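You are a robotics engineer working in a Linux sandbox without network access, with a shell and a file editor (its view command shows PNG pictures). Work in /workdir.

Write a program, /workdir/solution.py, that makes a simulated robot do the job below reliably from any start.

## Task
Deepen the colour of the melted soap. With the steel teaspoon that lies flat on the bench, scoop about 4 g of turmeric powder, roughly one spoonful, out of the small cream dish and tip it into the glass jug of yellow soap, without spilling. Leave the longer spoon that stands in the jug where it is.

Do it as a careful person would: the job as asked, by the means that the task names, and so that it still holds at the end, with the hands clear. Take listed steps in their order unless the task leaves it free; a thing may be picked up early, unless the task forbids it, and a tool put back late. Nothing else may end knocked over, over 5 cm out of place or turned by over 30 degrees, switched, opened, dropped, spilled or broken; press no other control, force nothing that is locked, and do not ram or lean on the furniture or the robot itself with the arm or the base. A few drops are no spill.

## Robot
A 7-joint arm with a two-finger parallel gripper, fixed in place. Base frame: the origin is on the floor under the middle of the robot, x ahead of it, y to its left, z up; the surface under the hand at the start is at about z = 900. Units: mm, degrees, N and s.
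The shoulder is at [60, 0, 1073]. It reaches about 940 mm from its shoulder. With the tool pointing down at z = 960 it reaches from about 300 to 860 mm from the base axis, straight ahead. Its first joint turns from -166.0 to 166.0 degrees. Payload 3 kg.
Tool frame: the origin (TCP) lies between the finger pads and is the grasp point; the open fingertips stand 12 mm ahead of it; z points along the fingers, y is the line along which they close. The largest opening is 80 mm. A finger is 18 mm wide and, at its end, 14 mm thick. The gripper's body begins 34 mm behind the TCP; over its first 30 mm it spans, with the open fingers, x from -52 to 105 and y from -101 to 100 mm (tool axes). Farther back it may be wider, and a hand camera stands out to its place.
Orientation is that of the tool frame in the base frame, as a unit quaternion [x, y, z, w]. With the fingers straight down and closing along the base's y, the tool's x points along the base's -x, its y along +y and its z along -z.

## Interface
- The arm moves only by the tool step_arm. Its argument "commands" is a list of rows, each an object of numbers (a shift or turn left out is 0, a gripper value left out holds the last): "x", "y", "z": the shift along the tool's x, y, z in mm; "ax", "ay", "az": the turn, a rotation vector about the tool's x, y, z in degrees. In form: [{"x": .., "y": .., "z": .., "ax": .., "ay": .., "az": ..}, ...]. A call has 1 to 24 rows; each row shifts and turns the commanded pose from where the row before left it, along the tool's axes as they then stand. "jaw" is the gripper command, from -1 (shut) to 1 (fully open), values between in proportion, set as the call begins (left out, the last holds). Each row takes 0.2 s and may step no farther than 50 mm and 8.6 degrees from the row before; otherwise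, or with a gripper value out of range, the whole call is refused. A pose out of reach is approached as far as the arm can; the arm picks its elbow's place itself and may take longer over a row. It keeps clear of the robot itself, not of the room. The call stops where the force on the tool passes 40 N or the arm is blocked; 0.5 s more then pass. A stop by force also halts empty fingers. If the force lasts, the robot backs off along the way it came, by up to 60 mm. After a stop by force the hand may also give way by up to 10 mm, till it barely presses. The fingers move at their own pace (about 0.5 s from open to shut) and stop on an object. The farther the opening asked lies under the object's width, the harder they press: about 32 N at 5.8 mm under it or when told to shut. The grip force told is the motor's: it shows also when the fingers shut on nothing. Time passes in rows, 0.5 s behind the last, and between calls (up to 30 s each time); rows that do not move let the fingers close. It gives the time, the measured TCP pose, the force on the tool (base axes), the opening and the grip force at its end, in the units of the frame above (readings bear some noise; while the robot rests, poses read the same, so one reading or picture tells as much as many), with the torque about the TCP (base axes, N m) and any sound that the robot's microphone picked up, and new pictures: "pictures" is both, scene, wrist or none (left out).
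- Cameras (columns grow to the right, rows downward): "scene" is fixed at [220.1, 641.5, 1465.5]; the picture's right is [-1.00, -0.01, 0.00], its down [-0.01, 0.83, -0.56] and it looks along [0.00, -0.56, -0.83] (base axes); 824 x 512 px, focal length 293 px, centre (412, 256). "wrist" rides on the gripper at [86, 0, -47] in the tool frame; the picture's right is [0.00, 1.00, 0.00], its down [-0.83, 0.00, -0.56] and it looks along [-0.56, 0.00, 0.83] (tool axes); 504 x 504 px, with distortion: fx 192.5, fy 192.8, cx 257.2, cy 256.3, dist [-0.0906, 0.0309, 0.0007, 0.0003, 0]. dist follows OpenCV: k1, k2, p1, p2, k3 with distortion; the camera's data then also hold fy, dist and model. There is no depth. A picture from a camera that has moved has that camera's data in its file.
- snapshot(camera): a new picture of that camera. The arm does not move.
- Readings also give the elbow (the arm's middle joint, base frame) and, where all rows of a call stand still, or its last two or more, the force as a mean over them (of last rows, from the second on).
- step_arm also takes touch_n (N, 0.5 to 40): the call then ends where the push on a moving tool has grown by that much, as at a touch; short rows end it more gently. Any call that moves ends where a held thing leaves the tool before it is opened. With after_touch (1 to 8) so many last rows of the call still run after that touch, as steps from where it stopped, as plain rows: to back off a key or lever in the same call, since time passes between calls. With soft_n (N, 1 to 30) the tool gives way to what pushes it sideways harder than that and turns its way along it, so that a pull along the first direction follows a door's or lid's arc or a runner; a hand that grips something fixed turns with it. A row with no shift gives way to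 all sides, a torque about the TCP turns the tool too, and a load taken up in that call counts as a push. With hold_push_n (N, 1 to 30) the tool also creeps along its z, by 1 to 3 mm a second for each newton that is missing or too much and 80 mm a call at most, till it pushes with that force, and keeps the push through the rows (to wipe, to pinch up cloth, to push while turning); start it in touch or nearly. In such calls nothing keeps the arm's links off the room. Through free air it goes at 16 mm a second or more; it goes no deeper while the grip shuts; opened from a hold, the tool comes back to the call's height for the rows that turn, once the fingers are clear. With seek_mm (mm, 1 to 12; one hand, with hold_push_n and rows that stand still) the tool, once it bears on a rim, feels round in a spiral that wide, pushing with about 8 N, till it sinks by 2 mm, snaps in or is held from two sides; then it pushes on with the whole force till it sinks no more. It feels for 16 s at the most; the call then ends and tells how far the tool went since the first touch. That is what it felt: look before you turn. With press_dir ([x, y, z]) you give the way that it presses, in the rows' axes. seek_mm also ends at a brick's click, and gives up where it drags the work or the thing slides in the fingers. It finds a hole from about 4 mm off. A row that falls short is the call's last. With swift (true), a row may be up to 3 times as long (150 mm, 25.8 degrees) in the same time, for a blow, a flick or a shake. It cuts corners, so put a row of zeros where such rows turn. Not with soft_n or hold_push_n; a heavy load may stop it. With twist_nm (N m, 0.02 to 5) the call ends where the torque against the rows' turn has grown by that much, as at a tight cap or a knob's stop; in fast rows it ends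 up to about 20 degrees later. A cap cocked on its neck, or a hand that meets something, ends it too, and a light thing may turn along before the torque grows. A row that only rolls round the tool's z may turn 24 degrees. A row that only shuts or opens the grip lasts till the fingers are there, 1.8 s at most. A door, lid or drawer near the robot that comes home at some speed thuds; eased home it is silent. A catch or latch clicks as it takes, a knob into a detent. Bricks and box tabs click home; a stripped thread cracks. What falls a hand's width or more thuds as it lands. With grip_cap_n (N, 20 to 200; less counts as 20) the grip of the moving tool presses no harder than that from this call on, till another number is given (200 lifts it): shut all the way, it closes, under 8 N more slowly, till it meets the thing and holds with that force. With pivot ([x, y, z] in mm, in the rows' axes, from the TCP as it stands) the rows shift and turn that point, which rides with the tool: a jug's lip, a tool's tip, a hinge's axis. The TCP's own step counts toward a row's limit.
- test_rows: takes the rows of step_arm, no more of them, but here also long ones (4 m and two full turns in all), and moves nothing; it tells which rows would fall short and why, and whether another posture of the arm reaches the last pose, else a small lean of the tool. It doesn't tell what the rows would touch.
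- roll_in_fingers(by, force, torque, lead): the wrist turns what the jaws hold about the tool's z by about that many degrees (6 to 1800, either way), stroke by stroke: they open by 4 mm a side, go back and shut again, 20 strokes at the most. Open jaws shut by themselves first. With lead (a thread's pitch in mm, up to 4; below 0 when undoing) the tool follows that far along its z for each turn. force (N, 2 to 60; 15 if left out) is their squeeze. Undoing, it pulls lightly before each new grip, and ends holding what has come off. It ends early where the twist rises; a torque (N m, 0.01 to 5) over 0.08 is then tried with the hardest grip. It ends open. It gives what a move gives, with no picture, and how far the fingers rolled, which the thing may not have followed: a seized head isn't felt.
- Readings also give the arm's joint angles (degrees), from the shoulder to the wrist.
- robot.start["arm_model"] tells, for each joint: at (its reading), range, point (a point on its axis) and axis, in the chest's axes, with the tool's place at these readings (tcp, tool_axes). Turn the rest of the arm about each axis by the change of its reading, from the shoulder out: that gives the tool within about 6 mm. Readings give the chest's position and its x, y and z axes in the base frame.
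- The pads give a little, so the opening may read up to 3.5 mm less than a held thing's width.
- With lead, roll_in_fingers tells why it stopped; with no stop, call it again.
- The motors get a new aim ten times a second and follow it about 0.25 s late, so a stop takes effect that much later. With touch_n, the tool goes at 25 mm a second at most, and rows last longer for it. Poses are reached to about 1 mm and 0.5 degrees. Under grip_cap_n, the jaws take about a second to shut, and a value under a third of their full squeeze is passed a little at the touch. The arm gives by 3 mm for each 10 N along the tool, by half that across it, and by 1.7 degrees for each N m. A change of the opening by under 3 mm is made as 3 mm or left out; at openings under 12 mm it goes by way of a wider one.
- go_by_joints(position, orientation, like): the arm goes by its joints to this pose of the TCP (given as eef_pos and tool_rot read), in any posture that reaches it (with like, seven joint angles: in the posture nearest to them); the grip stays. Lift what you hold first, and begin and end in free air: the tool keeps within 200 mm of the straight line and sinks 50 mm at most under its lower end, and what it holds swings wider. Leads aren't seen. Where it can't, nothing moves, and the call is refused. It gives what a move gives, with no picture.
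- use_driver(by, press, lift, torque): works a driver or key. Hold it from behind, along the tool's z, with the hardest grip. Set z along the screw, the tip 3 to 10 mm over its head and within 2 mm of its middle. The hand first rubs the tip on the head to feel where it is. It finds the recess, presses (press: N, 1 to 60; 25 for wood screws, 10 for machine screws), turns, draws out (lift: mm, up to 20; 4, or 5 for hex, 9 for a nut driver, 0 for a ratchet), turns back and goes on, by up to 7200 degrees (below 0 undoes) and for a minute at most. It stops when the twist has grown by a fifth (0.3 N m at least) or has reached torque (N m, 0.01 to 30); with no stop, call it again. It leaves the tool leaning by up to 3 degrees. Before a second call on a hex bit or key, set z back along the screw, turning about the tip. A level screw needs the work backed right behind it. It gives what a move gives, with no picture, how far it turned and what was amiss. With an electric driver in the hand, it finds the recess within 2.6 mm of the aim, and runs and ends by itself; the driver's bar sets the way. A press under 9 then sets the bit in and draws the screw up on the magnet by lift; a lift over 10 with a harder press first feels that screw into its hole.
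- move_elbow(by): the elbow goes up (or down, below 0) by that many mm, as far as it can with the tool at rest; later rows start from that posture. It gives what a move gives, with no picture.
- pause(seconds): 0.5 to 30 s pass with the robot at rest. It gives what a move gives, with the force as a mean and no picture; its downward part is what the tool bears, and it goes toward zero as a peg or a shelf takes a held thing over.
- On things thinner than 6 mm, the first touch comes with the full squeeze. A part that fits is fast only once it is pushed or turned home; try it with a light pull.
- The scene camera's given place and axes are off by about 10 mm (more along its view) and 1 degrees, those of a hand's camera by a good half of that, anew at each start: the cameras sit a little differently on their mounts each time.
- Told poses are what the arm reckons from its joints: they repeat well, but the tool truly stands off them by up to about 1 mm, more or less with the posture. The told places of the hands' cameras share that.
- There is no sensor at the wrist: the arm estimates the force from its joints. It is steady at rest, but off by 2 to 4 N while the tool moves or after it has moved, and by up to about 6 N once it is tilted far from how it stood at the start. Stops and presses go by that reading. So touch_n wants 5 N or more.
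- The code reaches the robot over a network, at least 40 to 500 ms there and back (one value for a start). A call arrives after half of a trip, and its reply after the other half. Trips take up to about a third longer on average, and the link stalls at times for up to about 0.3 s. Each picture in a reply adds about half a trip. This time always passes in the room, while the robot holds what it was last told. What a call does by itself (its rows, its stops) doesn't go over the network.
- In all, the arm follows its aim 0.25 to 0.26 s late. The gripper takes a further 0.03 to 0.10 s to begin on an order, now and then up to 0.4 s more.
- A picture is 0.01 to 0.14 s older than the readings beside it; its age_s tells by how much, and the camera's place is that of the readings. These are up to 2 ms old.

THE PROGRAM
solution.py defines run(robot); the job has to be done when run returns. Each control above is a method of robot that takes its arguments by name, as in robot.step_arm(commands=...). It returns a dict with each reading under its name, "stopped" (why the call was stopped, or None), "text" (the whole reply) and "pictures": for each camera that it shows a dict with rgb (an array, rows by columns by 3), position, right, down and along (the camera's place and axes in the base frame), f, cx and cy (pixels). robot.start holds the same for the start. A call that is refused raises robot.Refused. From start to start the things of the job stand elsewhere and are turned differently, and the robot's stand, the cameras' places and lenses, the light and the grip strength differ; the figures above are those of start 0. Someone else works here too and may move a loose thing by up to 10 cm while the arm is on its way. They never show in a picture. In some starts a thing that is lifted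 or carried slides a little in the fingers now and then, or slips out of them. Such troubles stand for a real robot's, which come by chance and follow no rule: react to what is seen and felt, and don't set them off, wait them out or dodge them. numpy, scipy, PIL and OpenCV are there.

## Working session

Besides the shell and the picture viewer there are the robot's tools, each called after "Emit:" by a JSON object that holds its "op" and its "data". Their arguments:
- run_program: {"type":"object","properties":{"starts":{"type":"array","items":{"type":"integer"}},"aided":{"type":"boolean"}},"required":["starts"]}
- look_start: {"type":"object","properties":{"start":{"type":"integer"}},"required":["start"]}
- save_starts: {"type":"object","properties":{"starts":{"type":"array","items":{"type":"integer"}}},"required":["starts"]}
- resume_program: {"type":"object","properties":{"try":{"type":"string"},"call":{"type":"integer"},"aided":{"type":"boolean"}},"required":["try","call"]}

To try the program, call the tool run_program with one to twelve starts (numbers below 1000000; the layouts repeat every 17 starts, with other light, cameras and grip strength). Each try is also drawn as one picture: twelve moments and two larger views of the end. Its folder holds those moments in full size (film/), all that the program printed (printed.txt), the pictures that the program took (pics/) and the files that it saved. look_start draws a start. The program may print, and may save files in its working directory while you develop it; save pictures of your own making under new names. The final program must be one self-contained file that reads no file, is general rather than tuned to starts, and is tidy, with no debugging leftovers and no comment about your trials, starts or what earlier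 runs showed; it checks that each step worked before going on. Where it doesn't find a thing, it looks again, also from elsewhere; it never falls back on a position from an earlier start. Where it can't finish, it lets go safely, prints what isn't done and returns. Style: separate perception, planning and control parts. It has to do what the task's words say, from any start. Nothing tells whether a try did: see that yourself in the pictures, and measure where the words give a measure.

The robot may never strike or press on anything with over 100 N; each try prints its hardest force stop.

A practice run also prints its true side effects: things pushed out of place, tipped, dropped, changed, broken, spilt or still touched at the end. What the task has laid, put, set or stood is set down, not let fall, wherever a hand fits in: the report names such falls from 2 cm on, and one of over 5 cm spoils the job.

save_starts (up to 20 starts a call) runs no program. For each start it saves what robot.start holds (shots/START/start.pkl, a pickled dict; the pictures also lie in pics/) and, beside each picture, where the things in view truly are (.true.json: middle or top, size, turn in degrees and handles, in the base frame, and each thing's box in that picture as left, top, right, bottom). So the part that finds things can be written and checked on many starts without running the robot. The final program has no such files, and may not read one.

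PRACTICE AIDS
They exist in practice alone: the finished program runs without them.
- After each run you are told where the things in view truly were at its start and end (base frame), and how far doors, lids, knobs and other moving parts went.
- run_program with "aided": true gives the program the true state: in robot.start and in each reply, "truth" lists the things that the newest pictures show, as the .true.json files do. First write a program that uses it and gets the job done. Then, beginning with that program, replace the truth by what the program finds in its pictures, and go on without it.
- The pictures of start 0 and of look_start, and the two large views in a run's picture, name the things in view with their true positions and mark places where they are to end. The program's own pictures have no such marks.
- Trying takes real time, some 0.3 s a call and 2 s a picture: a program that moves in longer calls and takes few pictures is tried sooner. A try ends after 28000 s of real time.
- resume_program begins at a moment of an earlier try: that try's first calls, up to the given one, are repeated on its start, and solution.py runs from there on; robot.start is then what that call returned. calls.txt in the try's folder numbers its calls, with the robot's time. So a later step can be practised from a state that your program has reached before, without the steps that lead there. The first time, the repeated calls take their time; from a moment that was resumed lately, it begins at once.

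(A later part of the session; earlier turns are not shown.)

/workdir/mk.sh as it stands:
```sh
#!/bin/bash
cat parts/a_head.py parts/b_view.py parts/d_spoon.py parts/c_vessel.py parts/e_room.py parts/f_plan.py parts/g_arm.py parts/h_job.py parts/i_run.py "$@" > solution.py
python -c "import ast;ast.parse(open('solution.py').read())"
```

```bash
cd /workdir && cat parts/a_head.py parts/f_plan.py parts/g_arm.py parts/i_run.py
```

```text
"""Scoop a spoonful of turmeric from the small dish into the jug of soap.

Units are mm and degrees, poses are 4 x 4 matrices in the robot's base frame.
"""
from contextlib import suppress
from dataclasses import dataclass
from itertools import islice

import cv2
import numpy as np
from numpy.linalg import inv, norm
from scipy import ndimage
from scipy.interpolate import PchipInterpolator
from scipy.optimize import least_squares
from scipy.spatial.transform import Rotation

BENCH_Z = 900.0
SHOULDER = np.array([60.0, 0.0, 1073.0])


class GiveUp(Exception):
    """The job cannot be carried on."""


class Dropped(Exception):
    """The teaspoon is no longer between the fingers."""


class BadHold(Exception):
    """The teaspoon has slid too far in the fingers to work with."""


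# ---------------------------------------------------------------- geometry

def pose(position=(0, 0, 0), rotation=np.eye(3)):
    matrix = np.eye(4)
    matrix[:3, :3], matrix[:3, 3] = rotation, position
    return matrix


def turn(heading=0.0, pitch=0.0, roll=0.0):
    """Rotation of a frame whose x points along heading and dips by pitch."""
    return Rotation.from_euler("ZYX", [heading, pitch, roll], degrees=True).as_matrix()


def hand_turn(heading, lean=0.0, roll=0.0):
    """Fingers down, camera towards heading, the hand leaning back from it."""
    return turn(heading, 0, roll) @ turn(0, -lean, 180)


def raised(matrix, height):
    return pose((0, 0, height)) @ matrix


def transform(matrix, points):
    return np.asarray(points) @ matrix[:3, :3].T + matrix[:3, 3]


def rotation_vector(rotation):
    return Rotation.from_matrix(rotation).as_rotvec(degrees=True)


def angle_between(a, b):
    return norm(rotation_vector(a[:3, :3].T @ b[:3, :3]))


def distance(a, b):
    return norm(a[:3, 3] - b[:3, 3])


def wrap(angle):
    return (angle + 180.0) % 360.0 - 180.0


def direction(heading):
    return np.array([np.cos(np.radians(heading)), np.sin(np.radians(heading))])


def bearing(vector):
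    return np.degrees(np.arctan2(vector[1], vector[0]))


def azimuth(point):
    """Direction in which a point lies as seen from the shoulder."""
    return bearing(np.asarray(point)[:2] - SHOULDER[:2])


def hand_heading(hand):
    """Where the camera side of the hand points, read off its y axis so that it holds at any lean."""
    return bearing(hand[:3, 1]) + 90


def blend(a, b, share):
    swing = Rotation.from_rotvec(share * rotation_vector(a[:3, :3].T @ b[:3, :3]), degrees=True)
    return pose(a[:3, 3] + share * (b[:3, 3] - a[:3, 3]), a[:3, :3] @ swing.as_matrix())


def on_bench(xy, height=0.0):
    return np.array([xy[0], xy[1], BENCH_Z + height])


# ---------------------------------------------------------------- planning

GRIP_AT = -22.0
GRIP_LEANS = (12.0, -8.0, 30.0)
GRIP_OPENING = 24.0
FINGERTIP_GAP = 1.3
LOW_HEIGHT = 45.0
SAFE_HEIGHT = 170.0
EASY_TWISTS = (75.0, 375.0)
BOWS = (0, -50, 50, -100, 100, -150, 150, -200)

# Ways of the spoon's tip: mm ahead of the vessel's aim point, mm over the bench, degrees of dip.
DISH_HOVER = (15, 75, 0)
DISH_ENTRY = [(-8, 58, 38), (-18, 38, 55)]
STROKE = [(-18, 38, 55), (-14, 23, 54), (-7, 13.2, 48), (2, 10.7, 40), (13, 11.2, 29), (23, 15.2, 19),
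          (28, 22, 11), (28, 32, 3), (25, 45, -5)]
LOAD_CHECK = (22, 60, -6)
TIP_BACK = [LOAD_CHECK, (5, 55, 25), (-8, 44, 55), (-12, 44, 82)]
JUG_HOVER = (15, 156, -6)
POUR = [JUG_HOVER, (5, 128, 18), (-5, 108, 42), (-12, 108, 62), (-15, 114, 78), (-15, 120, 88)]
POUR_OFFSET = 27.0
# With a full spoon: mm and degrees a row.
GENTLE_PACES = (28, 5)


def box_points(x, y, z, spacing=16.0):
    """Points on the faces of a box."""
    axes = [np.linspace(low, high, int(np.ceil((high - low) / spacing)) + 1) for low, high in (x, y, z)]
    points = np.stack(np.meshgrid(*axes), -1).reshape(-1, 3)
    return points[((points == points.min(0)) | (points == points.max(0))).any(1)]


def fingertip_points(opening):
    return box_points((-9, 9), (-opening / 2 - 14, opening / 2 + 14), (0, 12))


def hand_points(opening):
    """Surface of the fingers, the body, the camera and the wrist, in the tool frame."""
    return np.vstack([fingertip_points(opening),
                      box_points((-11, 11), (-opening / 2 - 26, opening / 2 + 26), (-34, -18)),
                      box_points((-45, 35), (-101, 101), (-100, -34), 22),
                      box_points((35, 105), (-30, 30), (-90, -34), 20),
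                      box_points((-60, 60), (-60, 60), (-300, -100), 40)])


def body_with_spoon(hold):
    return np.vstack([hand_points(8), transform(hold, Teaspoon.outline()[::8] * [1, 1, 0])])


class Scene:
    """What is known of the bench, and how near a motion comes to it."""

    def __init__(self, dish, jug, stirrer, heights):
        self.dish, self.jug, self.stirrer, self.heights = dish, jug, stirrer, heights

    def posts(self, with_dish=True):
        """(centre, radius, height) of the jug, the long spoon in it and the dish."""
        return [(self.jug, JUG.outer_radius + 6, JUG.height + 2),
                (self.jug + 78 * direction(self.stirrer), 22, JUG.height + 23),
                (self.dish, DISH.outer_radius, DISH.height)][:2 + with_dish]

    def clearance(self, hands, body, with_dish=True):
        """Least distance of the body's points from the posts."""
        points = np.vstack([transform(hand, body) for hand in hands])
        return min(np.maximum(norm(points[:, :2] - centre, axis=1) - radius, points[:, 2] - BENCH_Z - height).min()
                   for centre, radius, height in self.posts(with_dish))

    def intrusion(self, hands, body, ignore):
        """Mean depth of the body's points in space that was not seen to be free, at its worst pose."""
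        points = np.array([transform(hand, body) for hand in hands])
        return np.maximum(BENCH_Z + self.heights.tops_at(points, *ignore) - points[..., 2], 0).mean(1).max()

    def lifted_over(self, hands, body):
        """The poses of a swing, each raised just so far that the body passes over everything."""
        points = np.array([transform(hand, body) for hand in hands])
        tops = self.heights.tops_at(points, self.dish, 70)
        for centre, radius, height in self.posts():
            tops = np.maximum(tops, (height + 10) * (norm(points[..., :2] - centre, axis=-1) < radius + 15))
        heights = np.array([hand[2, 3] for hand in hands]) - BENCH_Z
        needed = np.clip(heights + (BENCH_Z + tops + 5 - points[..., 2]).max(1), LOW_HEIGHT, SAFE_HEIGHT)
        needed = ndimage.uniform_filter1d(ndimage.maximum_filter1d(needed, 5), 3)
        return [raised(hand, lift) for hand, lift in zip(hands, np.maximum(needed - heights, 0))]

    def carrying_risk(self, hands, hold):
        """Grows with the length of a carry, its height and its nearness to the bench's edge and to things."""
        places = np.array([(hand @ hold)[:3, 3] for hand in hands])
        risks = 30 + places[:, 2] - BENCH_Z + 2 * np.maximum(80 - self.heights.room_at(places), 0)
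        return norm(np.diff(places, axis=0), axis=1) @ risks[1:] / 100 + 10 * strain(hands)


def twist_of(hand):
    """Turn of the hand against the arm, within the range that the wrist can do."""
    return (hand_heading(hand) - azimuth(hand[:3, 3]) - 45) % 360 + 45


def strain(hands):
    """How far the poses push the arm towards the ends of its reach."""
    stretch = max(norm(transform(hand, (0, 0, -210)) - SHOULDER) for hand in hands)
    tuck = min(norm((transform(hand, (0, 0, -210)) - SHOULDER)[:2]) for hand in hands)
    return max(stretch - 740, 0) + max(300 - tuck, 0)


def swing(start, goal, twists, bow=0.0):
    """Poses that lead round the shoulder from start to goal, bowed outwards, while the wrist turns between the twists."""
    ends = []
    for hand, twist in zip((start, goal), twists):
        offset = hand[:3, 3] - SHOULDER
        ends.append(np.array([azimuth(hand[:3, 3]), norm(offset[:2]), offset[2], twist]))
    tilts = [pose(rotation=turn(-hand_heading(hand)) @ hand[:3, :3]) for hand in (start, goal)]
    poses = []
    for share in np.linspace(0, 1, 21):
        angle, radius, height, twist = ends[0] + share * (ends[1] - ends[0])
        position = SHOULDER + np.append((radius + bow * np.sin(np.pi * share)) * direction(angle), height)
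        poses.append(pose(position, turn(angle + twist)) @ blend(*tilts, share))
    return poses


def crossings(start, goal, twists, scene, hold):
    """Swings from over the start to over the goal: low and over bare bench with the spoon, else above everything."""
    if hold is None:
        ends = [raised(hand, max(BENCH_Z + SAFE_HEIGHT - hand[2, 3], 0)) for hand in (start, goal)]
        return [swing(*ends, twists, bow) for bow in BOWS]
    swings = [scene.lifted_over(swing(start, goal, twists, bow), body_with_spoon(hold)) for bow in BOWS]
    return sorted(swings, key=lambda hands: scene.carrying_risk([start] + hands + [goal], hold))


def routes(start, start_twist, goal, scene, hold):
    """Ways up, across and down, the best first.

    Near the ends of the wrist's range the arm cannot rise far, so the hand
    does that part of its turn on the way up or down, where there is room for it.
    """
    body = hand_points(GRIP_OPENING) if hold is None else body_with_spoon(hold)
    for goal_twist in twist_of(goal) + np.array([0, 360, -360]):
        twists = (start_twist, goal_twist)
        if 10 < goal_twist < 440:
            for chosen in dict.fromkeys([tuple(np.clip(twists, *EASY_TWISTS)), twists]):
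                for across in crossings(start, goal, chosen, scene, hold):
                    legs = [blend(*leg, share) for leg in ((start, across[0]), (across[-1], goal))
                            for share in (0.25, 0.5, 0.75)]
                    if chosen == twists or scene is None or scene.clearance(legs, body) > 5:
                        yield across + [goal]


def survey_pose(angle, radius, twist, height=300.0):
    return pose(on_bench(SHOULDER[:2] + radius * direction(angle), height), hand_turn(angle + twist, 15))


def grasp_pose(lying, lean=GRIP_LEANS[0]):
    """Fingers astride the handle with their tips just clear of the bench, the camera over the bowl."""
    hand = Teaspoon.lying(*lying[:3]) @ pose((GRIP_AT - 7 * np.sin(np.radians(lean)), 0, 0), hand_turn(0, lean))
    return raised(hand, BENCH_Z + FINGERTIP_GAP - transform(hand, fingertip_points(0))[:, 2].min())


def press_pose(lying):
    """Shut fingertips on the flat end of the handle."""
    return Teaspoon.lying(*lying[:3]) @ pose((-57, 0, 12), hand_turn(0))


def smooth_way(way, count):
    way = np.array(way, float)
    run = np.append(0, np.cumsum(norm(np.diff(way, axis=0) * [1, 1, 0.7], axis=1)))
    return PchipInterpolator(run, way)(np.linspace(0, run[-1], count + 1))[1:]


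@dataclass
class SpoonWork:
    """Hand poses that lead the held spoon's tip along a way at an aim point."""
    aim: np.ndarray
    heading: float
    hold: np.ndarray

    def at(self, ahead, height, dip):
        tip = pose(on_bench(self.aim + ahead * direction(self.heading), height), turn(self.heading, dip))
        return tip @ pose(-Teaspoon.TIP) @ inv(self.hold)

    def along(self, way):
        return [self.at(*station) for station in way]


def rank_headings(scene, aim, hold, way, vessel, preference):
    """Ways to work at an aim point that keep the hand off the vessels, the best first."""
    body, ranked = hand_points(8), []
    centre = scene.dish if vessel is DISH else scene.jug
    for twist in range(75, 376, 10):
        work = SpoonWork(aim, azimuth(aim) + twist, hold)
        hands = work.along(way)
        gap = scene.clearance(hands, body, with_dish=False)
        cost = (max(35 - gap, 0) * (vessel is DISH) + 0.3 * strain(hands) + 0.05 * abs(twist - 275)
                + 3 * scene.intrusion(hands, body, (centre, 1.7 * vessel.outer_radius)) + preference(work))
        if gap > 5:
            ranked.append((cost, twist, work))
    return [work for _, _, work in sorted(ranked)]


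def scoop_options(scene, hold, used_headings):
    """Headings for the stroke, away from furrows that earlier strokes have left."""
    def preference(work):
        return sum(max(50 - abs(wrap(work.heading - used)), 0) for used in used_headings)

    return rank_headings(scene, scene.dish, hold, [DISH_HOVER] + STROKE[::2], DISH, preference)


def pour_aim(scene):
    return scene.jug - POUR_OFFSET * direction(scene.stirrer)


def pour_options(scene, hold):
    """Headings for tipping, by preference across the long spoon's direction."""
    def preference(work):
        return 10 * max(direction(work.heading) @ direction(scene.stirrer), 0)

    return rank_headings(scene, pour_aim(scene), hold, POUR, JUG, preference)


def lay_down_pose(place, hold):
    """Hand pose in which the held spoon rests flat at a place, or is as low as the fingertips let it."""
    hand = Teaspoon.lying(*place[:3]) @ inv(hold)
    lowest = transform(hand, fingertip_points(GRIP_OPENING))[:, 2].min()
    return raised(hand, max(BENCH_Z + FINGERTIP_GAP - lowest, 0.3))


def free_places(scene, home, hold, for_good):
    """Places for the spoon near its home that leave room for the hand, the nearest and easiest first.

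    A place that is not for good only serves to take the spoon anew, so there it may be turned further.
    """
    def cost(place):
        grasp = grasp_pose(place)
        awkward = abs(twist_of(grasp) - np.clip(twist_of(grasp), 65, 370))
        return norm(place - home) + awkward * (2 if for_good else 5) + 3 * strain([grasp]) * (place[0] != home[0])

    body = np.vstack([body_with_spoon(hold), hand_points(GRIP_OPENING)])
    shifts = [np.zeros(2)] + [radius * direction(angle) for radius in (15, 30, 42, 70, 100) for angle in range(10, 360, 45)]
    turns = (0, -15, 15) if for_good else (0, -15, 15, -45, 45)
    for place in sorted((home + [*shift, angle, 0] for shift in shifts for angle in turns), key=cost):
        under = transform(Teaspoon.lying(*place[:3]), Teaspoon.outline()[::8])
        bare = np.array_equal(place, home) or scene.heights.room_at(under).min() > 9
        if bare and scene.clearance([lay_down_pose(place, hold)], body) > 1:
            yield place


def lie_alike(first, second, shift, angle):
    return norm(first[:2] - second[:2]) < shift and abs(wrap(first[2] - second[2])) < angle


def hold_is_usable(hold):
    """Whether the spoon sits near enough to the way it was gripped for the hand to clear the vessels."""
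    change = inv(grasp_pose((0, 0, 0)) @ hold) @ Teaspoon.lying(0, 0, 0)
    _, dip, roll = Rotation.from_matrix(change[:3, :3]).as_euler("ZYX", degrees=True)
    return abs(dip) < 12 and abs(roll) < 12 and abs(change[0, 3]) < 15


# ----------------------------------------------------------------- control

class Arm:
    """Moves the hand along poses in the base frame and checks that it got there."""
    MOST_ROWS = 24
    HELD_OPENING = (4.0, 10.0)

    def __init__(self, robot):
        self.robot, self.reading = robot, robot.start
        self.aim = self.hand
        self.mount = CameraMount()
        self.holding = False

    @property
    def hand(self):
        return pose(self.reading["eef_pos"], Rotation.from_quat(self.reading["tool_rot"]).as_matrix())

    @property
    def opening(self):
        return self.reading["opening"]

    @property
    def twist(self):
        """The hand's turn against the arm, on the side of the wrist's range where it now is."""
        by_joint = 180 - self.reading["joint angles"][6]
        return by_joint + wrap(twist_of(self.aim) - by_joint)

    def look(self):
        return View(self.robot.snapshot(camera="wrist")["pictures"]["wrist"], self.hand, self.mount)

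    def _commands(self, poses):
        steps = [inv(a) @ b for a, b in zip([self.aim] + poses, poses)]
        return [dict(zip(("x", "y", "z", "ax", "ay", "az"), map(float, (*step[:3, 3], *rotation_vector(step[:3, :3])))))
                for step in steps]

    def can_follow(self, poses):
        return "fall short" not in self.robot.test_rows(commands=self._commands(poses))["text"]

    def step(self, poses, **options):
        """One row for each pose; True if the hand came to the last of them unhindered."""
        self.reading = self.robot.step_arm(commands=self._commands(poses), **options)
        arrived = (not self.reading["stopped"] and distance(self.hand, poses[-1]) < 4
                   and angle_between(self.hand, poses[-1]) < 3)
        self.aim = poses[-1].copy() if arrived else self.hand
        if self.holding and self.opening < 1:
            self.holding = False
            raise Dropped
        return arrived

    def follow(self, poses, pace=45.0, turn_pace=8.0, **options):
        """Through the poses at so many mm and degrees a row, starting and ending gently."""
        poses = [self.aim] + list(poses)
        run = np.cumsum([0] + [max(distance(a, b) / pace, angle_between(a, b) / turn_pace, 1e-6)
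                               for a, b in zip(poses, poses[1:])])
        calls = int(np.ceil(run[-1] / (self.MOST_ROWS - 2)))
        count = int(np.ceil(run[-1] / calls)) + 2
        speeds = np.minimum(np.minimum(np.arange(1, count + 1), np.arange(count, 0, -1)), 3)
        for call in range(calls):
            marks = (call + np.cumsum(speeds) / speeds.sum()) / calls * run[-1]
            legs = np.minimum(np.searchsorted(run, marks, "right"), len(run) - 1) - 1
            rows = [blend(poses[leg], poses[leg + 1], (mark - run[leg]) / (run[leg + 1] - run[leg]))
                    for leg, mark in zip(legs, marks)]
            if not self.step(rows, **options):
                return False
        return True

    def settle(self):
        """Count the hand's steady lag behind its aim into the next move."""
        self.aim[:3, 3] += 0.6 * (self.hand[:3, 3] - self.aim[:3, 3])

    def set_opening(self, opening):
        self.step([self.aim], jaw=opening / 40 - 1)

    def grip(self):
        """Shut the fingers; True if they hold the handle by its edges."""
        self.set_opening(0)
        self.holding = self.HELD_OPENING[0] < self.opening < self.HELD_OPENING[1]
        return self.holding

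    def release(self):
        self.holding = False
        self.set_opening(GRIP_OPENING)

    def rise(self, height, pace=25.0):
        """Straight up till the TCP is that high over the bench."""
        lift = BENCH_Z + height - self.aim[2, 3]
        return lift < 1 or self.follow([raised(self.aim, lift)], pace)

    def lower_to(self, goal, pace=5.0, leeway=3.0):
        """Slowly to the goal, stopping at a touch; True if the hand is there or all but there."""
        if self.follow([goal], pace, touch_n=8):
            return True
        there = distance(self.hand, goal) < leeway
        self.follow([raised(self.aim, 1.0)], pace)
        return there


def run(robot):
    job = Job(robot)
    try:
        job.carry_out()
    except (GiveUp, robot.Refused) as reason:
        print(f"Stopped: {reason}.")
    job.withdraw()
    if not job.poured:
        print("Not done: no turmeric has gone into the jug.")
    if job.home is not None and not job.returned:
        print("Not done: the teaspoon may not be back in its place.")
    for remark in job.remarks:
        print(f"Note: {remark}.")
```

```bash
cd /workdir && cat parts/b_view.py parts/d_spoon.py
```

```text
# -------------------------------------------------------------- perception

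STEEL_GAP = 0.17


class View:
    """A picture of the hand camera, split into colour measures that ignore shade.

    warmth is red over blue and tint is green over both, each taken relative to
    the wood of the bench, so that the camera's colour cast drops out. colour is
    1 on wood and 0 on steel, however dark or bright its reflections are.
    """
    FINGER_ROW = 296
    HAND_ROW = 392

    def __init__(self, picture, hand, mount):
        self.hand, self.mount = hand, mount
        axes = np.column_stack([picture[key] for key in ("right", "down", "along")])
        self.told = pose(picture["position"], Rotation.from_matrix(axes).as_matrix())
        self.focal = np.array([picture["f"], picture.get("fy", picture["f"])])
        self.centre = np.array([picture["cx"], picture["cy"]])
        self.distortion = np.array(picture.get("dist", np.zeros(5)), float)
        self.rgb = cv2.GaussianBlur(np.asarray(picture["rgb"], np.float32), (0, 0), 0.6)
        red, green, blue = np.moveaxis(np.log(self.rgb + 8), -1, 0)
        warmth, tint = red - blue, green - (red + blue) / 2
        bright = green > np.percentile(green, 60) - 0.35
        woody = bright & (np.abs(warmth - mount.wood_warmth(warmth[:self.FINGER_ROW][bright[:self.FINGER_ROW]])) < 0.08)
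        if woody.sum() < 500:
            woody = bright
        self.warmth = warmth - np.median(warmth[woody])
        self.tint = tint - np.median(tint[woody])
        self.light = green - np.median(green[woody])
        self.glare = ndimage.binary_opening((self.rgb[..., 0] > 250) & (self.rgb[..., 2] < 243), iterations=2)
        paled = self.glare & (self.warmth < 0)
        self.warmth[paled] = self.tint[paled] = 0
        self.colour = np.exp(self.light) * (1 - np.exp(-self.warmth - STEEL_GAP)) / (1 - np.exp(-STEEL_GAP))
        self.wood = ((np.abs(smooth(self.warmth, 1) - 0.06) < 0.14)
                     & (np.abs(smooth(self.tint - 0.15 * self.warmth, 1.5)) < 0.03)
                     & (np.abs(self.light + 0.15) < 0.5))

    @property
    def camera(self):
        return self.told @ self.mount.correction

    def project(self, points):
        """Pixels of base-frame points; those out of the lens's field go far off."""
        local = transform(inv(self.camera), points)
        depth = np.maximum(local[..., 2], 1e-3)
        x, y = local[..., 0] / depth, local[..., 1] / depth
        outside = x * x + y * y > 4
        x, y = np.where(outside, 9, x), np.where(outside, 9, y)
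        k1, k2, p1, p2, k3 = self.distortion
        r2 = np.minimum(x * x + y * y, 4)
        gain = 1 + r2 * (k1 + r2 * (k2 + r2 * k3))
        bent = np.stack([x * gain + 2 * p1 * x * y + p2 * (r2 + 2 * x * x),
                         y * gain + 2 * p2 * x * y + p1 * (r2 + 2 * y * y)], -1)
        return bent * self.focal + self.centre

    def cast(self, pixels, height):
        """Where the rays of pixels meet the level plane that high over the bench."""
        lens = np.array([[self.focal[0], 0, self.centre[0]], [0, self.focal[1], self.centre[1]], [0, 0, 1]])
        flat = cv2.undistortPointsIter(np.asarray(pixels, float).reshape(-1, 1, 2), lens, self.distortion,
                                       None, None, (cv2.TERM_CRITERIA_COUNT, 15, 0))[:, 0]
        camera = self.camera
        rays = np.column_stack([flat, np.ones(len(flat))]) @ camera[:3, :3].T
        drop = BENCH_Z + height - camera[2, 3]
        return camera[:2, 3] + rays[:, :2] * (drop / np.minimum(rays[:, 2:], -0.05))

    def shows(self, points, last_row=HAND_ROW, margin=3):
        column, row = np.moveaxis(self.project(points), -1, 0)
        return (column > margin) & (column < self.rgb.shape[1] - margin) & (row > margin) & (row < last_row)


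def smooth(image, sigma):
    return cv2.GaussianBlur(np.asarray(image, np.float32), (0, 0), sigma)


def sample(image, pixels, outside=0.0):
    """Image values at fractional pixels."""
    return ndimage.map_coordinates(np.asarray(image, np.float32), [pixels[..., 1], pixels[..., 0]],
                                   order=1, cval=outside)


class BenchGrid:
    """Square cells over the part of the bench that the arm can reach."""
    LOW, HIGH = np.array([-500.0, -700.0]), np.array([1100.0, 1100.0])

    def __init__(self, cell, low=LOW, high=HIGH):
        self.cell, self.low = cell, np.asarray(low, float)
        self.x, self.y = np.meshgrid(np.arange(low[0], high[0], cell), np.arange(low[1], high[1], cell))

    def points(self, height=0.0):
        return np.stack([self.x, self.y, np.full_like(self.x, BENCH_Z + height)], -1)

    def cells(self, xy):
        return (np.asarray(xy)[..., :2] - self.low) / self.cell

    def from_above(self, view, images, height=0.0, last_row=View.HAND_ROW):
        """Images of a view as if seen straight from above, zero where it shows nothing."""
        pixels = view.project(self.points(height)).astype(np.float32)
        return [cv2.remap(np.asarray(image[:last_row], np.float32), pixels, None, cv2.INTER_LINEAR)
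                for image in images]


class CameraMount:
    """How the hand camera truly sits, found by making the wood grain agree between views."""
    PRIOR = np.array([6.0, 6.0, 6.0, 0.015, 0.015, 0.015])
    WARMTHS = np.arange(-0.6, 1.0, 0.01)
    SCALES = ((5.0, 8.0, 5), (4.0, 4.0, 4), (2.0, 2.0, 3))

    def __init__(self):
        self.offset = np.zeros(6)
        self.agreement = 0.0
        self.tally = np.zeros(len(self.WARMTHS) - 1)

    def wood_warmth(self, pixels):
        """Of the colours that fill much of the pictures so far, the wood is the warmest."""
        self.tally += np.histogram(pixels, self.WARMTHS)[0]
        density = ndimage.gaussian_filter1d(self.tally, 3, mode="constant")
        peaks = (density == ndimage.maximum_filter1d(density, 5)) & (density > 0.35 * density.max())
        return self.WARMTHS[:-1][peaks][-1] + 0.015

    @property
    def correction(self):
        return pose(self.offset[:3], Rotation.from_rotvec(self.offset[3:]).as_matrix())

    def calibrate(self, views, first_scale=0):
        spots = np.array([view.camera[:2, 3] for view in views])
        for cell, blur, rounds in self.SCALES[first_scale:]:
            grid = BenchGrid(cell, spots.min(0) - 280, spots.max(0) + 280)
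            for _ in range(rounds):
                self._improve(views, grid, blur / cell)

    def _improve(self, views, grid, blur):
        grain, weight = map(np.array, zip(*[self._grain(view, grid, blur) for view in views]))
        shared = weight.sum(0) >= 2
        if shared.sum() < 200:
            return
        points, weight = grid.points()[shared], weight[:, shared]
        slopes = np.array([self._slopes(view, image, grid.cell, shared, points)
                           for view, image in zip(views, grain)])
        grain = grain[:, shared]
        share = weight / weight.sum(0)
        misfit = grain - (share * grain).sum(0)
        slopes = slopes - (share[..., None] * slopes).sum(0)
        spread = 1.48 * np.median(np.abs(misfit[weight > 0]))
        trust = weight / (1 + (misfit / (2 * spread)) ** 2) / (spread * 4 * blur) ** 2
        normal = np.einsum("vp,vpi,vpj->ij", trust, slopes, slopes, optimize=True)
        pull = np.einsum("vp,vpi,vp->i", trust, slopes, misfit, optimize=True)
        self.offset = self.offset - np.linalg.solve(normal + np.diag(self.PRIOR ** -2),
                                                    pull + self.offset * self.PRIOR ** -2)
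        self.agreement = 1 - (weight * misfit ** 2 / (1 - share + 1e-6)).sum() / (weight * grain ** 2).sum()

    @staticmethod
    def _grain(view, grid, blur):
        """Band-passed warmth of the bare wood, and where it is valid."""
        bare = ndimage.binary_erosion(view.wood & ~view.glare, iterations=3)
        warmth, valid = grid.from_above(view, [view.warmth, bare], last_row=View.FINGER_ROW)
        valid = (valid > 0.99) & (np.hypot(grid.x - view.camera[0, 3], grid.y - view.camera[1, 3])
                                  < 1.4 * (view.camera[2, 3] - BENCH_Z))
        fine, wide = [smooth(warmth * valid, s) / np.maximum(smooth(valid, s), 1e-3) for s in (blur, 3 * blur)]
        return fine - wide, (smooth(valid, 2 * blur) > 0.93).astype(np.float32)

    @staticmethod
    def _slopes(view, grain, cell, shared, points):
        """Change of the grain at each bench point for a small shift and turn of the camera."""
        camera = view.camera
        ray = points - camera[:3, 3]
        along_y, along_x = [slope[shared] for slope in np.gradient(grain, cell)]
        rise = -(along_x * ray[:, 0] + along_y * ray[:, 1]) / ray[:, 2]
        push = -np.column_stack([along_x, along_y, rise])
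        return np.hstack([push @ camera[:3, :3], np.cross(ray, push) @ camera[:3, :3]])


class Teaspoon:
    """Shape of the teaspoon lying flat: origin on the bench under its middle, x towards the bowl."""
    # Along its length: x, half width, height of the edge.
    EDGE = np.array([
        (-69.5, 2.0, 2.0), (-66.3, 4.4, 1.8), (-59.5, 4.6, 1.5), (-49.5, 4.4, 1.7), (-34.5, 4.0, 3.7),
        (-20.0, 3.2, 7.0), (0.0, 2.3, 10.9), (15.0, 2.0, 12.9), (21.7, 2.3, 12.9), (26.7, 5.9, 12.4),
        (31.6, 10.3, 11.0), (37.6, 13.1, 9.8), (45.5, 14.4, 9.3), (54.4, 12.9, 9.5), (61.3, 10.3, 9.9),
        (66.3, 7.2, 10.3), (69.5, 3.2, 10.6)])
    TIP = np.array([70.0, 0.0, 10.0])
    BOWL = np.array([49.0, 0.0, 11.0])

    @classmethod
    def edge(cls, x, side):
        """Points of the upper face at x; side runs from -1 on the right edge to 1 on the left."""
        width, height = PchipInterpolator(cls.EDGE[:, 0], cls.EDGE[:, 1:])(x).T
        return np.stack(np.broadcast_arrays(x, side * width, height), -1)

    @classmethod
    def outline(cls):
        """Evenly spaced points once round the edge, anticlockwise."""
        x = np.linspace(cls.EDGE[0, 0], cls.EDGE[-1, 0], 280)
        ring = np.vstack([cls.edge(x, -1), cls.edge(x[::-1], 1), cls.edge(x[:1], -1)])
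        run = np.append(0, np.cumsum(norm(np.diff(ring, axis=0), axis=1)))
        return np.column_stack([np.interp(np.linspace(0, run[-1], 160, endpoint=False), run, axis) for axis in ring.T])

    @classmethod
    def lying(cls, x, y, heading, roll=0.0):
        """Pose on the bench, rocked sideways on its bowl by roll."""
        return pose(on_bench((x, y), 8), turn(heading)) @ pose(rotation=turn(0, 0, roll)) @ pose((0, 0, -8))


def outward_normals(ring):
    """Normals of a closed line that runs anticlockwise in right-handed axes."""
    tangent = np.roll(ring, -1, 0) - np.roll(ring, 1, 0)
    return tangent[:, 1::-1] * [1, -1] / (norm(tangent[:, :2], axis=1, keepdims=True) + 1e-9)


def spot_spoons(view):
    """Rough (score, x, y, heading) of the best matches of a steel spoon shape with bare wood around it."""
    reach = 1.7 * (view.camera[2, 3] - BENCH_Z) + 80
    grid = BenchGrid(2.0, view.camera[:2, 3] - reach, view.camera[:2, 3] + reach)
    bare = view.wood.astype(np.float32)
    shade = smooth(view.light * bare, 6) / np.maximum(smooth(bare, 6), 1e-3)
    odd = np.maximum(-view.warmth / 0.12, (np.abs(view.light - shade) - 0.1) / 0.35)
    steel = np.clip(odd, 0, 1) * (view.warmth < 0.1)
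    steel, bare = grid.from_above(view, [steel, bare], 8)
    blobs = smooth(steel, 3) * np.minimum(smooth(bare, 16), 0.5)
    peaks = np.argwhere((blobs == cv2.dilate(blobs, np.ones((9, 9)))) & (blobs > 0.1))
    peaks = peaks[np.argsort(-blobs[tuple(peaks.T)])[:60], ::-1].astype(float)
    if not len(peaks):
        return []
    outline = Teaspoon.outline()
    parts = [Teaspoon.edge(np.linspace(-64, 22, 20), 0),
             np.vstack([Teaspoon.edge(np.linspace(33, 64, 6), side) for side in (-0.6, 0, 0.6)]),
             (outline[:, :2] + 8 * outward_normals(outline))[::3]]
    parts = [(part[:, :2] - Teaspoon.BOWL[:2]) / grid.cell for part in parts]

    def rate(bowls, headings):
        turns = np.array([turn(heading)[:2, :2] for heading in headings])
        handle, bowl, ring = [bowls[:, None, None] + np.einsum("hij,pj->hpi", turns, part) for part in parts]
        scores = np.sqrt(sample(steel, handle).mean(-1) * sample(steel, bowl).mean(-1)) * sample(bare, ring).mean(-1) ** 2
        return scores.max(1), headings[scores.argmax(1)]

    shifts = np.mgrid[-3:4, -3:4].reshape(2, -1).T
    scores, headings = rate(peaks, np.arange(0, 360, 2))
    matches = []
    for index in np.argsort(-scores)[:8]:
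        near, turned = rate(peaks[index] + shifts, headings[index] + np.arange(-10, 10.5))
        pick = near.argmax()
        bowl = grid.low + (peaks[index] + shifts[pick]) * grid.cell
        matches.append((near[pick], *(bowl - Teaspoon.BOWL[0] * direction(turned[pick])), turned[pick]))
    return sorted((match for match in matches if match[0] > 0.5), reverse=True)[:4]


def measure_edges(view, points, reach):
    """For a spoon outline: pixels of the nearest steel edges, their normals and their clarity."""
    pixels = view.project(points)
    normals = -outward_normals(pixels)
    steps = np.arange(-reach - 2, reach + 2.01, 0.25)
    profile = sample(np.minimum(view.colour, 6), pixels[:, None] + steps[:, None] * normals[:, None])
    rise = ndimage.gaussian_filter1d(profile, 2.5, axis=1, order=1, mode="nearest") * 4
    best = (rise * np.exp(-0.5 * (steps / reach) ** 2))[:, 4:-4].argmax(1) + 4
    before, peak, after = [rise[np.arange(len(rise)), best + k] for k in (-1, 0, 1)]
    shift = steps[best] + 0.125 * np.clip((after - before) / np.maximum(2 * peak - before - after, 1e-6), -2, 2)
    return pixels + shift[:, None] * normals, normals, np.clip(peak / 0.2, 0, 1) * view.shows(points)


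def fit_outline(views, place, start, spread, part=lambda outline: np.ones(len(outline), bool), reaches=(6, 4, 2.5, 2)):
    """Fit the values of place(view, values), the spoon's pose, to its edges in the views.

    Returns the values and the share of the outline that a clear edge confirms.
    """
    outline = Teaspoon.outline()
    used, values = part(outline), np.array(start, float)
    for reach in reaches:
        edges = [measure_edges(view, transform(place(view, values), outline), reach) for view in views]

        def gaps(trial):
            return np.array([((view.project(transform(place(view, trial), outline)) - pixels) * normals).sum(1)
                             for view, (pixels, normals, _) in zip(views, edges)])[:, used]

        clarity = np.array([edge[2] for edge in edges])[:, used]
        values = least_squares(lambda trial: np.append(gaps(trial) * clarity, (trial - start) / spread),
                               values, loss="cauchy", f_scale=reach / 4, x_scale=spread).x
    return values, ((np.abs(gaps(values)) < 1.2) & (clarity > 0.4)).mean()


def find_spoon(views):
    """(x, y, heading, roll) of the teaspoon lying on the bench, from the view that shows it best, or None."""
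    best, best_rating = None, 0.52
    for view in views:
        for score, *place in spot_spoons(view):
            if score > best_rating:
                lying, confirmed = refine_spoon([view], (*place, 0))
                if score * confirmed > best_rating and abs(lying[3]) < 35:
                    best, best_rating = lying, score * confirmed
    return best


def refine_spoon(views, lying):
    return fit_outline(views, lambda view, values: Teaspoon.lying(*values), lying, np.array([10.0, 10, 10, 15]))


def slid(hold, values):
    """A hold after the spoon has shifted along its own axes and turned about the grip."""
    grip = Teaspoon.edge(np.clip(inv(hold)[:1, 3], -60, 20), 0)[0]
    return hold @ pose(grip + values[:3], turn(*values[3:])) @ pose(-grip)


def measure_hold(view, hold):
    """Pose of the held spoon in the tool frame, and the share of its outline that confirms it."""
    spread = np.array([6.0, 0.7, 1.0, 1.5, 6.0, 8.0])
    best = (None, -1.0)
    for slide, dip in [(0, 0)] + [(s, d) for s in (0, -7, 7, -14, 14) for d in (0, -10, 10, 22) if s or d]:
        guess = slid(hold, np.array([slide, 0, 0, 0, dip, 0.0]))
        values, confirmed = fit_outline([view], lambda view, values: view.hand @ slid(guess, values), np.zeros(6),
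                                        spread, lambda outline: outline[:, 0] > -5, (10, 6, 4, 2.5, 2))
        if confirmed > best[1]:
            best = (slid(guess, values), confirmed)
        if confirmed > 0.8:
            break
    return best


def follow_slide(view, hold):
    """The hold, brought up to date if the spoon has clearly slid; this works against any background."""
    outline = Teaspoon.outline()
    slides = np.mgrid[-8:4.1:0.5, -2:10.1:0.5].reshape(2, -1).T
    holds = [slid(hold, np.array([along, 0, 0, 0, dip, 0])) for along, dip in slides]
    pixels = view.project([transform(view.hand @ trial, outline) for trial in holds])
    across = 1.2 * np.array([outward_normals(ring) for ring in pixels])
    steps = [sample(channel, pixels + across) - sample(channel, pixels - across)
             for channel in np.moveaxis(np.log(view.rgb + 20), -1, 0)]
    contrast = np.minimum(norm(steps, axis=0), 0.35)[:, outline[:, 0] > 5].mean(1)
    along, dip = slides[contrast.argmax()]
    return holds[contrast.argmax()] if contrast.max() > 0.27 and (dip >= 2 or along <= -2.5) else hold


def spoon_silhouette(view, spoon, grow=0.0):
    outline = Teaspoon.outline()
    outline[:, :2] += grow * outward_normals(outline)
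    mask = np.zeros(view.wood.shape, np.uint8)
    cv2.fillPoly(mask, [view.project(transform(spoon, outline)).round().astype(np.int32)], 1)
    return mask > 0


def powder_share(view, hold):
    """Share of the held spoon's bowl that is covered with turmeric."""
    x = np.linspace(30, 66, 19)
    points = np.vstack([Teaspoon.edge(x, side) for side in np.linspace(-0.85, 0.85, 11)])
    areas = np.tile(Teaspoon.edge(x, 1)[:, 1], 11)
    return np.average(sample(powder_mask(view), view.project(transform(view.hand @ hold, points))), weights=areas)
```

```bash
cd /workdir && cat parts/c_vessel.py parts/e_room.py dbg.py e3.py rep.py; cat weights.txt
```

```text
@dataclass(frozen=True)
class Vessel:
    """A round vessel: its contents show where their disc lies within the rim."""
    name: str
    level: float
    fill_radius: float
    height: float
    mouth_radius: float
    outer_radius: float
    contents: callable


def powder_mask(view):
    return view.warmth > 0.55


def soap_mask(view):
    pale_yellow = (smooth(view.tint, 0.8) > 0.055) & (view.warmth > 0.1) & (view.light > -0.6)
    return pale_yellow & ~ndimage.binary_dilation(view.warmth > 0.7, iterations=3)


DISH = Vessel("dish of turmeric", 21.2, 33.0, 32.0, 37.0, 41.0, powder_mask)
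JUG = Vessel("jug of soap", 33.5, 66.2, 108.0, 74.0, 80.0, soap_mask)


@dataclass
class Sighting:
    centre: np.ndarray
    misfit: float
    coverage: float

    @property
    def quality(self):
        return self.coverage / (0.5 + self.misfit)


def convex_outline(blob, view):
    """Pixels round the convex hull of a blob, without those that the frame or the hand cuts off."""
    contour = np.vstack(cv2.findContours(blob.astype(np.uint8), cv2.RETR_EXTERNAL, cv2.CHAIN_APPROX_NONE)[0])
    hull = cv2.convexHull(contour)
    pixels = contour[:, 0].astype(float)
    pixels = pixels[[cv2.pointPolygonTest(hull, tuple(pixel), True) < 1.2 for pixel in pixels]]
    outward = pixels - pixels.mean(0)
    pixels += 0.5 * outward / (norm(outward, axis=1, keepdims=True) + 1e-6)
    return pixels[(pixels.min(1) > 2) & (pixels[:, 0] < view.rgb.shape[1] - 3) & (pixels[:, 1] < View.HAND_ROW - 3)]


def fit_vessel(view, vessel, blob, hidden):
    """Place a vessel so that its contents would have the outline of the blob."""
    outline = convex_outline(blob, view)
    outline = outline[sample(ndimage.binary_dilation(hidden, iterations=3), outline) == 0]
    if len(outline) < 25:
        return None
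    low, high = view.cast(outline, vessel.level), view.cast(outline, vessel.height)
    if not 0.8 < np.ptp(low, axis=0).max() / vessel.fill_radius < 2.8:
        return None

    def gaps(centre):
        return np.maximum(norm(low - centre, axis=1) - vessel.fill_radius,
                          norm(high - centre, axis=1) - vessel.mouth_radius)

    fit = least_squares(gaps, (low.mean(0) + high.mean(0)) / 2, loss="cauchy")
    ring = np.array([direction(angle) for angle in range(0, 360, 15)])
    inside = np.concatenate([fit.x + ring * vessel.fill_radius * share for share in (0.3, 0.6, 0.85)])
    pixels = view.project([on_bench(xy, vessel.level) for xy in inside])
    open_to_view = norm(view.cast(pixels, vessel.height) - fit.x, axis=1) < vessel.mouth_radius - 2
    coverage = (sample(blob | hidden, pixels) * open_to_view).mean()
    filled = coverage / max(open_to_view.mean(), 1e-3)
    misfit = np.percentile(np.abs(fit.fun), 70) * 40 / vessel.mouth_radius
    return Sighting(fit.x, misfit, coverage) if filled > 0.6 and coverage > 0.25 and misfit < 1.6 else None


def sight_vessel(view, vessel, hold=None):
    """The most convincing appearance of a vessel in one view, looking past a held spoon, or None."""
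    hidden = np.zeros(view.wood.shape, bool) if hold is None else spoon_silhouette(view, view.hand @ hold, 2)
    mask = ndimage.binary_opening(vessel.contents(view)) & ~hidden
    mask[View.HAND_ROW:] = hidden[View.FINGER_ROW:] = False
    sightings = []
    for bridge in (1, 9):
        labels, _ = ndimage.label(ndimage.binary_dilation(mask | hidden, iterations=bridge))
        sizes = np.bincount(labels[mask], minlength=1)
        sightings += [fit_vessel(view, vessel, mask & (labels == label), hidden)
                      for label in np.flatnonzero(sizes > 120)]
    return max(filter(None, sightings), key=lambda sighting: sighting.quality, default=None)


def find_vessel(views, vessel, hold=None):
    """Centre of a vessel from the view that shows it best, or None."""
    sightings = list(filter(None, (sight_vessel(view, vessel, hold) for view in views)))
    return max(sightings, key=lambda sighting: sighting.quality).centre if sightings else None


def find_stirrer(views, jug):
    """Bearing from the jug's centre of the long spoon that leans on its rim."""
    bearings = np.arange(0, 360, 3)
    along = np.linspace(0, 1, 16)[:, None]
    scores = np.zeros(len(bearings))
    for view in views:
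        for index, angle in enumerate(bearings):
            line = on_bench(jug + 15 * direction(angle), 45) + along * np.append(55 * direction(angle), 62)
            side = np.append(9 * direction(angle + 90), 0)
            if view.shows(line).all():
                for image in (view.light, view.warmth):
                    middle, left, right = [sample(image, view.project(line + k * side)) for k in (0, 1, -1)]
                    scores[index] += np.minimum(np.minimum(abs(middle - left), abs(middle - right)), 0.3).mean()
    return bearings[ndimage.gaussian_filter1d(scores, 1, mode="wrap").argmax()]


class HeightMap:
    """How high things may stand on the bench: space is free where a view saw bare wood through it."""
    LEVELS = np.arange(0, 286, 15)

    def __init__(self, views):
        self.grid = BenchGrid(10.0)
        self.top = np.full(self.grid.x.shape, 300.0)
        self.bench = np.zeros(self.grid.x.shape, bool)
        woods = [ndimage.binary_opening(view.wood, iterations=3) for view in views]
        for view, wood in zip(views, woods):
            self.bench |= self.grid.from_above(view, [wood])[0] > 0.99
        self.room = ndimage.distance_transform_edt(ndimage.binary_closing(self.bench, iterations=2), self.grid.cell)
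        floor = self._floor_in_front()
        self.top[floor] = 0
        for view, wood in zip(views, woods):
            for level in self.LEVELS[self.LEVELS < view.camera[2, 3] - BENCH_Z - 30]:
                self._carve(view, wood, floor, level)

    def _floor_in_front(self):
        """Cells between the robot and the bench."""
        labels, _ = ndimage.label(ndimage.binary_opening(self.bench, iterations=2))
        cells = np.argwhere(labels == np.bincount(labels.ravel(), minlength=2)[1:].argmax() + 1)[:, ::-1]
        shoulder = self.grid.cells(SHOULDER)[None]
        hulls = [np.zeros(self.top.shape, np.uint8) for _ in range(2)]
        for hull, points in zip(hulls, (cells, np.vstack([cells, shoulder]))):
            if len(cells):
                cv2.fillConvexPoly(hull, cv2.convexHull(points.astype(np.int32)), 1)
        return ndimage.binary_dilation(ndimage.binary_opening(hulls[1] > hulls[0]), iterations=3)

    def _carve(self, view, wood, floor, level):
        eye, points = view.camera[:3, 3], self.grid.points(level)
        behind = eye + (points - eye) * (eye[2] - BENCH_Z) / (eye[2] - BENCH_Z - level)
        free = self.grid.from_above(view, [wood], level)[0] > 0.99
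        free |= view.shows(points) & (sample(floor, self.grid.cells(behind)) > 0.99)
        self.top[free] = np.minimum(self.top[free], level)

    def room_at(self, points):
        """How far the bare bench reaches round each point."""
        return sample(self.room, self.grid.cells(points))

    def tops_at(self, points, centre, radius):
        """Heights under the points, grown by a safety margin, with the thing at centre left out."""
        top = self.top * (np.hypot(self.grid.x - centre[0], self.grid.y - centre[1]) > radius)
        return sample(ndimage.maximum_filter(top, 3), self.grid.cells(points), 300.0)


import pickle, builtins, traceback, time
np.set_printoptions(precision=1, suppress=True, linewidth=220)
_log = open('log.txt', 'w')
def L(*a): builtins.print(*a, file=_log, flush=True)
_n = [0]; _truth = {}
def _look(self):
    r = self.robot.snapshot(camera='wrist')
    import inspect
    tag = [f.function for f in inspect.stack()[1:4] if f.function[0] != '_'][0].replace('_', '')
    pickle.dump((self.reading, r), open(f'snap{_n[0]:02d}_{tag}.pkl', 'wb'))
    T = {t['name']: t for t in r.get('truth', [])}; _truth.update(T)
    L(f'  look {_n[0]} {tag}', *[(n[:5], T[n]['centre'], T[n]['yaw'], T[n]['tilt']) for n in ('teaspoon', 'small dish') if n in T]); _n[0] += 1
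    return View(r['pictures']['wrist'], self.hand, self.mount)
Arm.look = _look
def _inhand(self):
    t = [t for t in self.reading.get('truth', []) if t['name'] == 'teaspoon']
    return f"in {transform(inv(self.hand), t[0]['centre'])}" if t and self.holding else ''
_step = Arm.step
def _stepd(self, poses, **o):
    try: return _step(self, poses, **o)
    finally:
        r = self.reading; bad = r['stopped'] or distance(self.hand, poses[-1]) > 4
        L(f"   {'SHORT' if bad else 'step'} t{r['t']} n{len(poses)}", poses[-1][:3, 3], 'err', self.hand[:3, 3] - poses[-1][:3, 3], 'o', r['opening'], 'F', r['force'], _inhand(self), r['stopped'] or '', r['text'][-200:].replace('\n', ' ') if bad else '')
Arm.step = _stepd
def _wrap(owner, name, show):
    f = getattr(owner, name) if owner else globals()[name]
    def _g(*a, **k):
        try: r = f(*a, **k)
        except Exception as e: L(name, 'RAISED', repr(e)); raise
        L(name, show(r, *a)); return r
    setattr(owner, name, _g) if owner else globals().__setitem__(name, _g)
def _hs(h):
    D = inv(Teaspoon.lying(0, 0, 0)) @ grasp_pose((0, 0, 0)) @ h
    return f"tip {transform(D, Teaspoon.TIP) - Teaspoon.TIP} ypr {Rotation.from_matrix(D[:3, :3]).as_euler('ZYX', degrees=True)}"
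_wrap(Job, 'survey', lambda r, s: f'spoon {s.lying} dish {s.scene.dish} jug {s.scene.jug} stir {s.scene.stirrer} mount {np.r_[s.arm.mount.offset[:3], np.degrees(s.arm.mount.offset[3:])]} {s.arm.mount.agreement:.2f}')
_wrap(Job, 'approach_spoon', lambda r, s, *a: f'{r is not None} {s.lying} mount {np.r_[s.arm.mount.offset[:3], np.degrees(s.arm.mount.offset[3:])]}')
for _m in ('level_spoon', 'pick_up', 'scoop', 'pour', 'lay_down', 'spoon_is_home', 'search', 'sight'): _wrap(Job, _m, lambda r, s, *a: f'{r}')
_wrap(Job, 'go_to_work', lambda r, s, o, *a: f'twist {(r.heading - azimuth(r.aim)):.0f} of {[round(w.heading - azimuth(w.aim)) for w in o[:6]]}')
_wrap(None, 'measure_hold', lambda r, *a: f'{_hs(r[0])} q{r[1]:.2f}')
_wrap(None, 'follow_slide', lambda r, v, h: 'same' if r is h else _hs(r))
_wrap(None, 'powder_share', lambda r, *a: f'{r:.2f}')
_wrap(Arm, 'grip', lambda r, s: f'{r} {s.opening}')
def _can(self, poses):
    t = self.robot.test_rows(commands=self._commands(poses))["text"]
    if "fall short" in t: L('   NOGO', f'{len(poses)} twist {self.twist:.0f}->{twist_of(poses[-1]):.0f}', t[:400].replace('\n', ' '))
    return "fall short" not in t
Arm.can_follow = _can

def _pour(self):
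    self.move([raised(self.arm.aim, JUG_HOVER[1] - LOAD_CHECK[1])], 20)
    self.hover_over_jug()
    raise SystemError
Job.pour = _pour
Job.FULL_SHARE = 0
def run(robot):
    try: Job(robot).carry_out()
    except SystemError: pass
    except GiveUp as e: print('GIVEUP', e)
import sys,re,glob
for d in sorted(glob.glob(f'runs/{sys.argv[1]}_start*'),key=lambda d:int(d.split('start')[1])):
    s=int(d.split('start')[1]); out=[]
    for l in open(d+'/log.txt'):
        l=l.strip(); l=re.sub(r'\s+',' ',l).replace('[ ','[')
        if l.startswith('SHORT'): out.append('SLIP' if 'left the tool' in l else l[:75] if 'changed by as much' not in l else 'touch '+re.search(r'err \[.*?\]',l).group(0))
        elif 'RAISED' in l: out.append('' if 'Dropped' in l else l[:70])
        elif l.startswith('approach_spoon'): out.append('A'+(('+%.0f'%float(l.split(']')[0].split()[-1])) if 'True' in l else '-'))
        elif l.startswith('grip'): out.append('g'+l.split()[2])
        elif l.startswith('go_to_work'): out.append('tw'+l.split()[2])
        elif l.startswith('measure_hold'): out.append(l[17:].replace('ypr ',''))
        elif l.startswith('follow_slide'): out.append('' if 'same' in l else 'SLID'+l[16:])
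        elif l.startswith('lay_down'): out.append('lay')
        elif l.startswith('powder_share'): out.append('p'+l.split()[1])
        elif l.startswith(('level','search','spoon_is')): out.append(l.split()[0][:6]+('!' if 'False' in l else ''))
        elif l.startswith('survey'): out.append('agr'+l.split()[-1]+' st'+l.split('stir ')[1].split()[0])
        elif l.startswith('NOGO'): out.append('x')
        elif l.startswith('#'): out.append(l)
    print(f'{s}(L{s%17})',re.sub(r'(x ){4,}',lambda m:'x*%d '%(len(m.group(0))//2),' '.join(o for o in out if o)))
023 43:4 47:4 49:4 146:4 153:5 159:4 129:5 139:0 121:5 123:5 100:4 45:4
015 34:5 37:5 39:5 41:6 44:4 46:3 48:4
```

```bash
cd /workdir && ./mk.sh dbg.py && wc -l solution.py
```

```text
1307 solution.py
```

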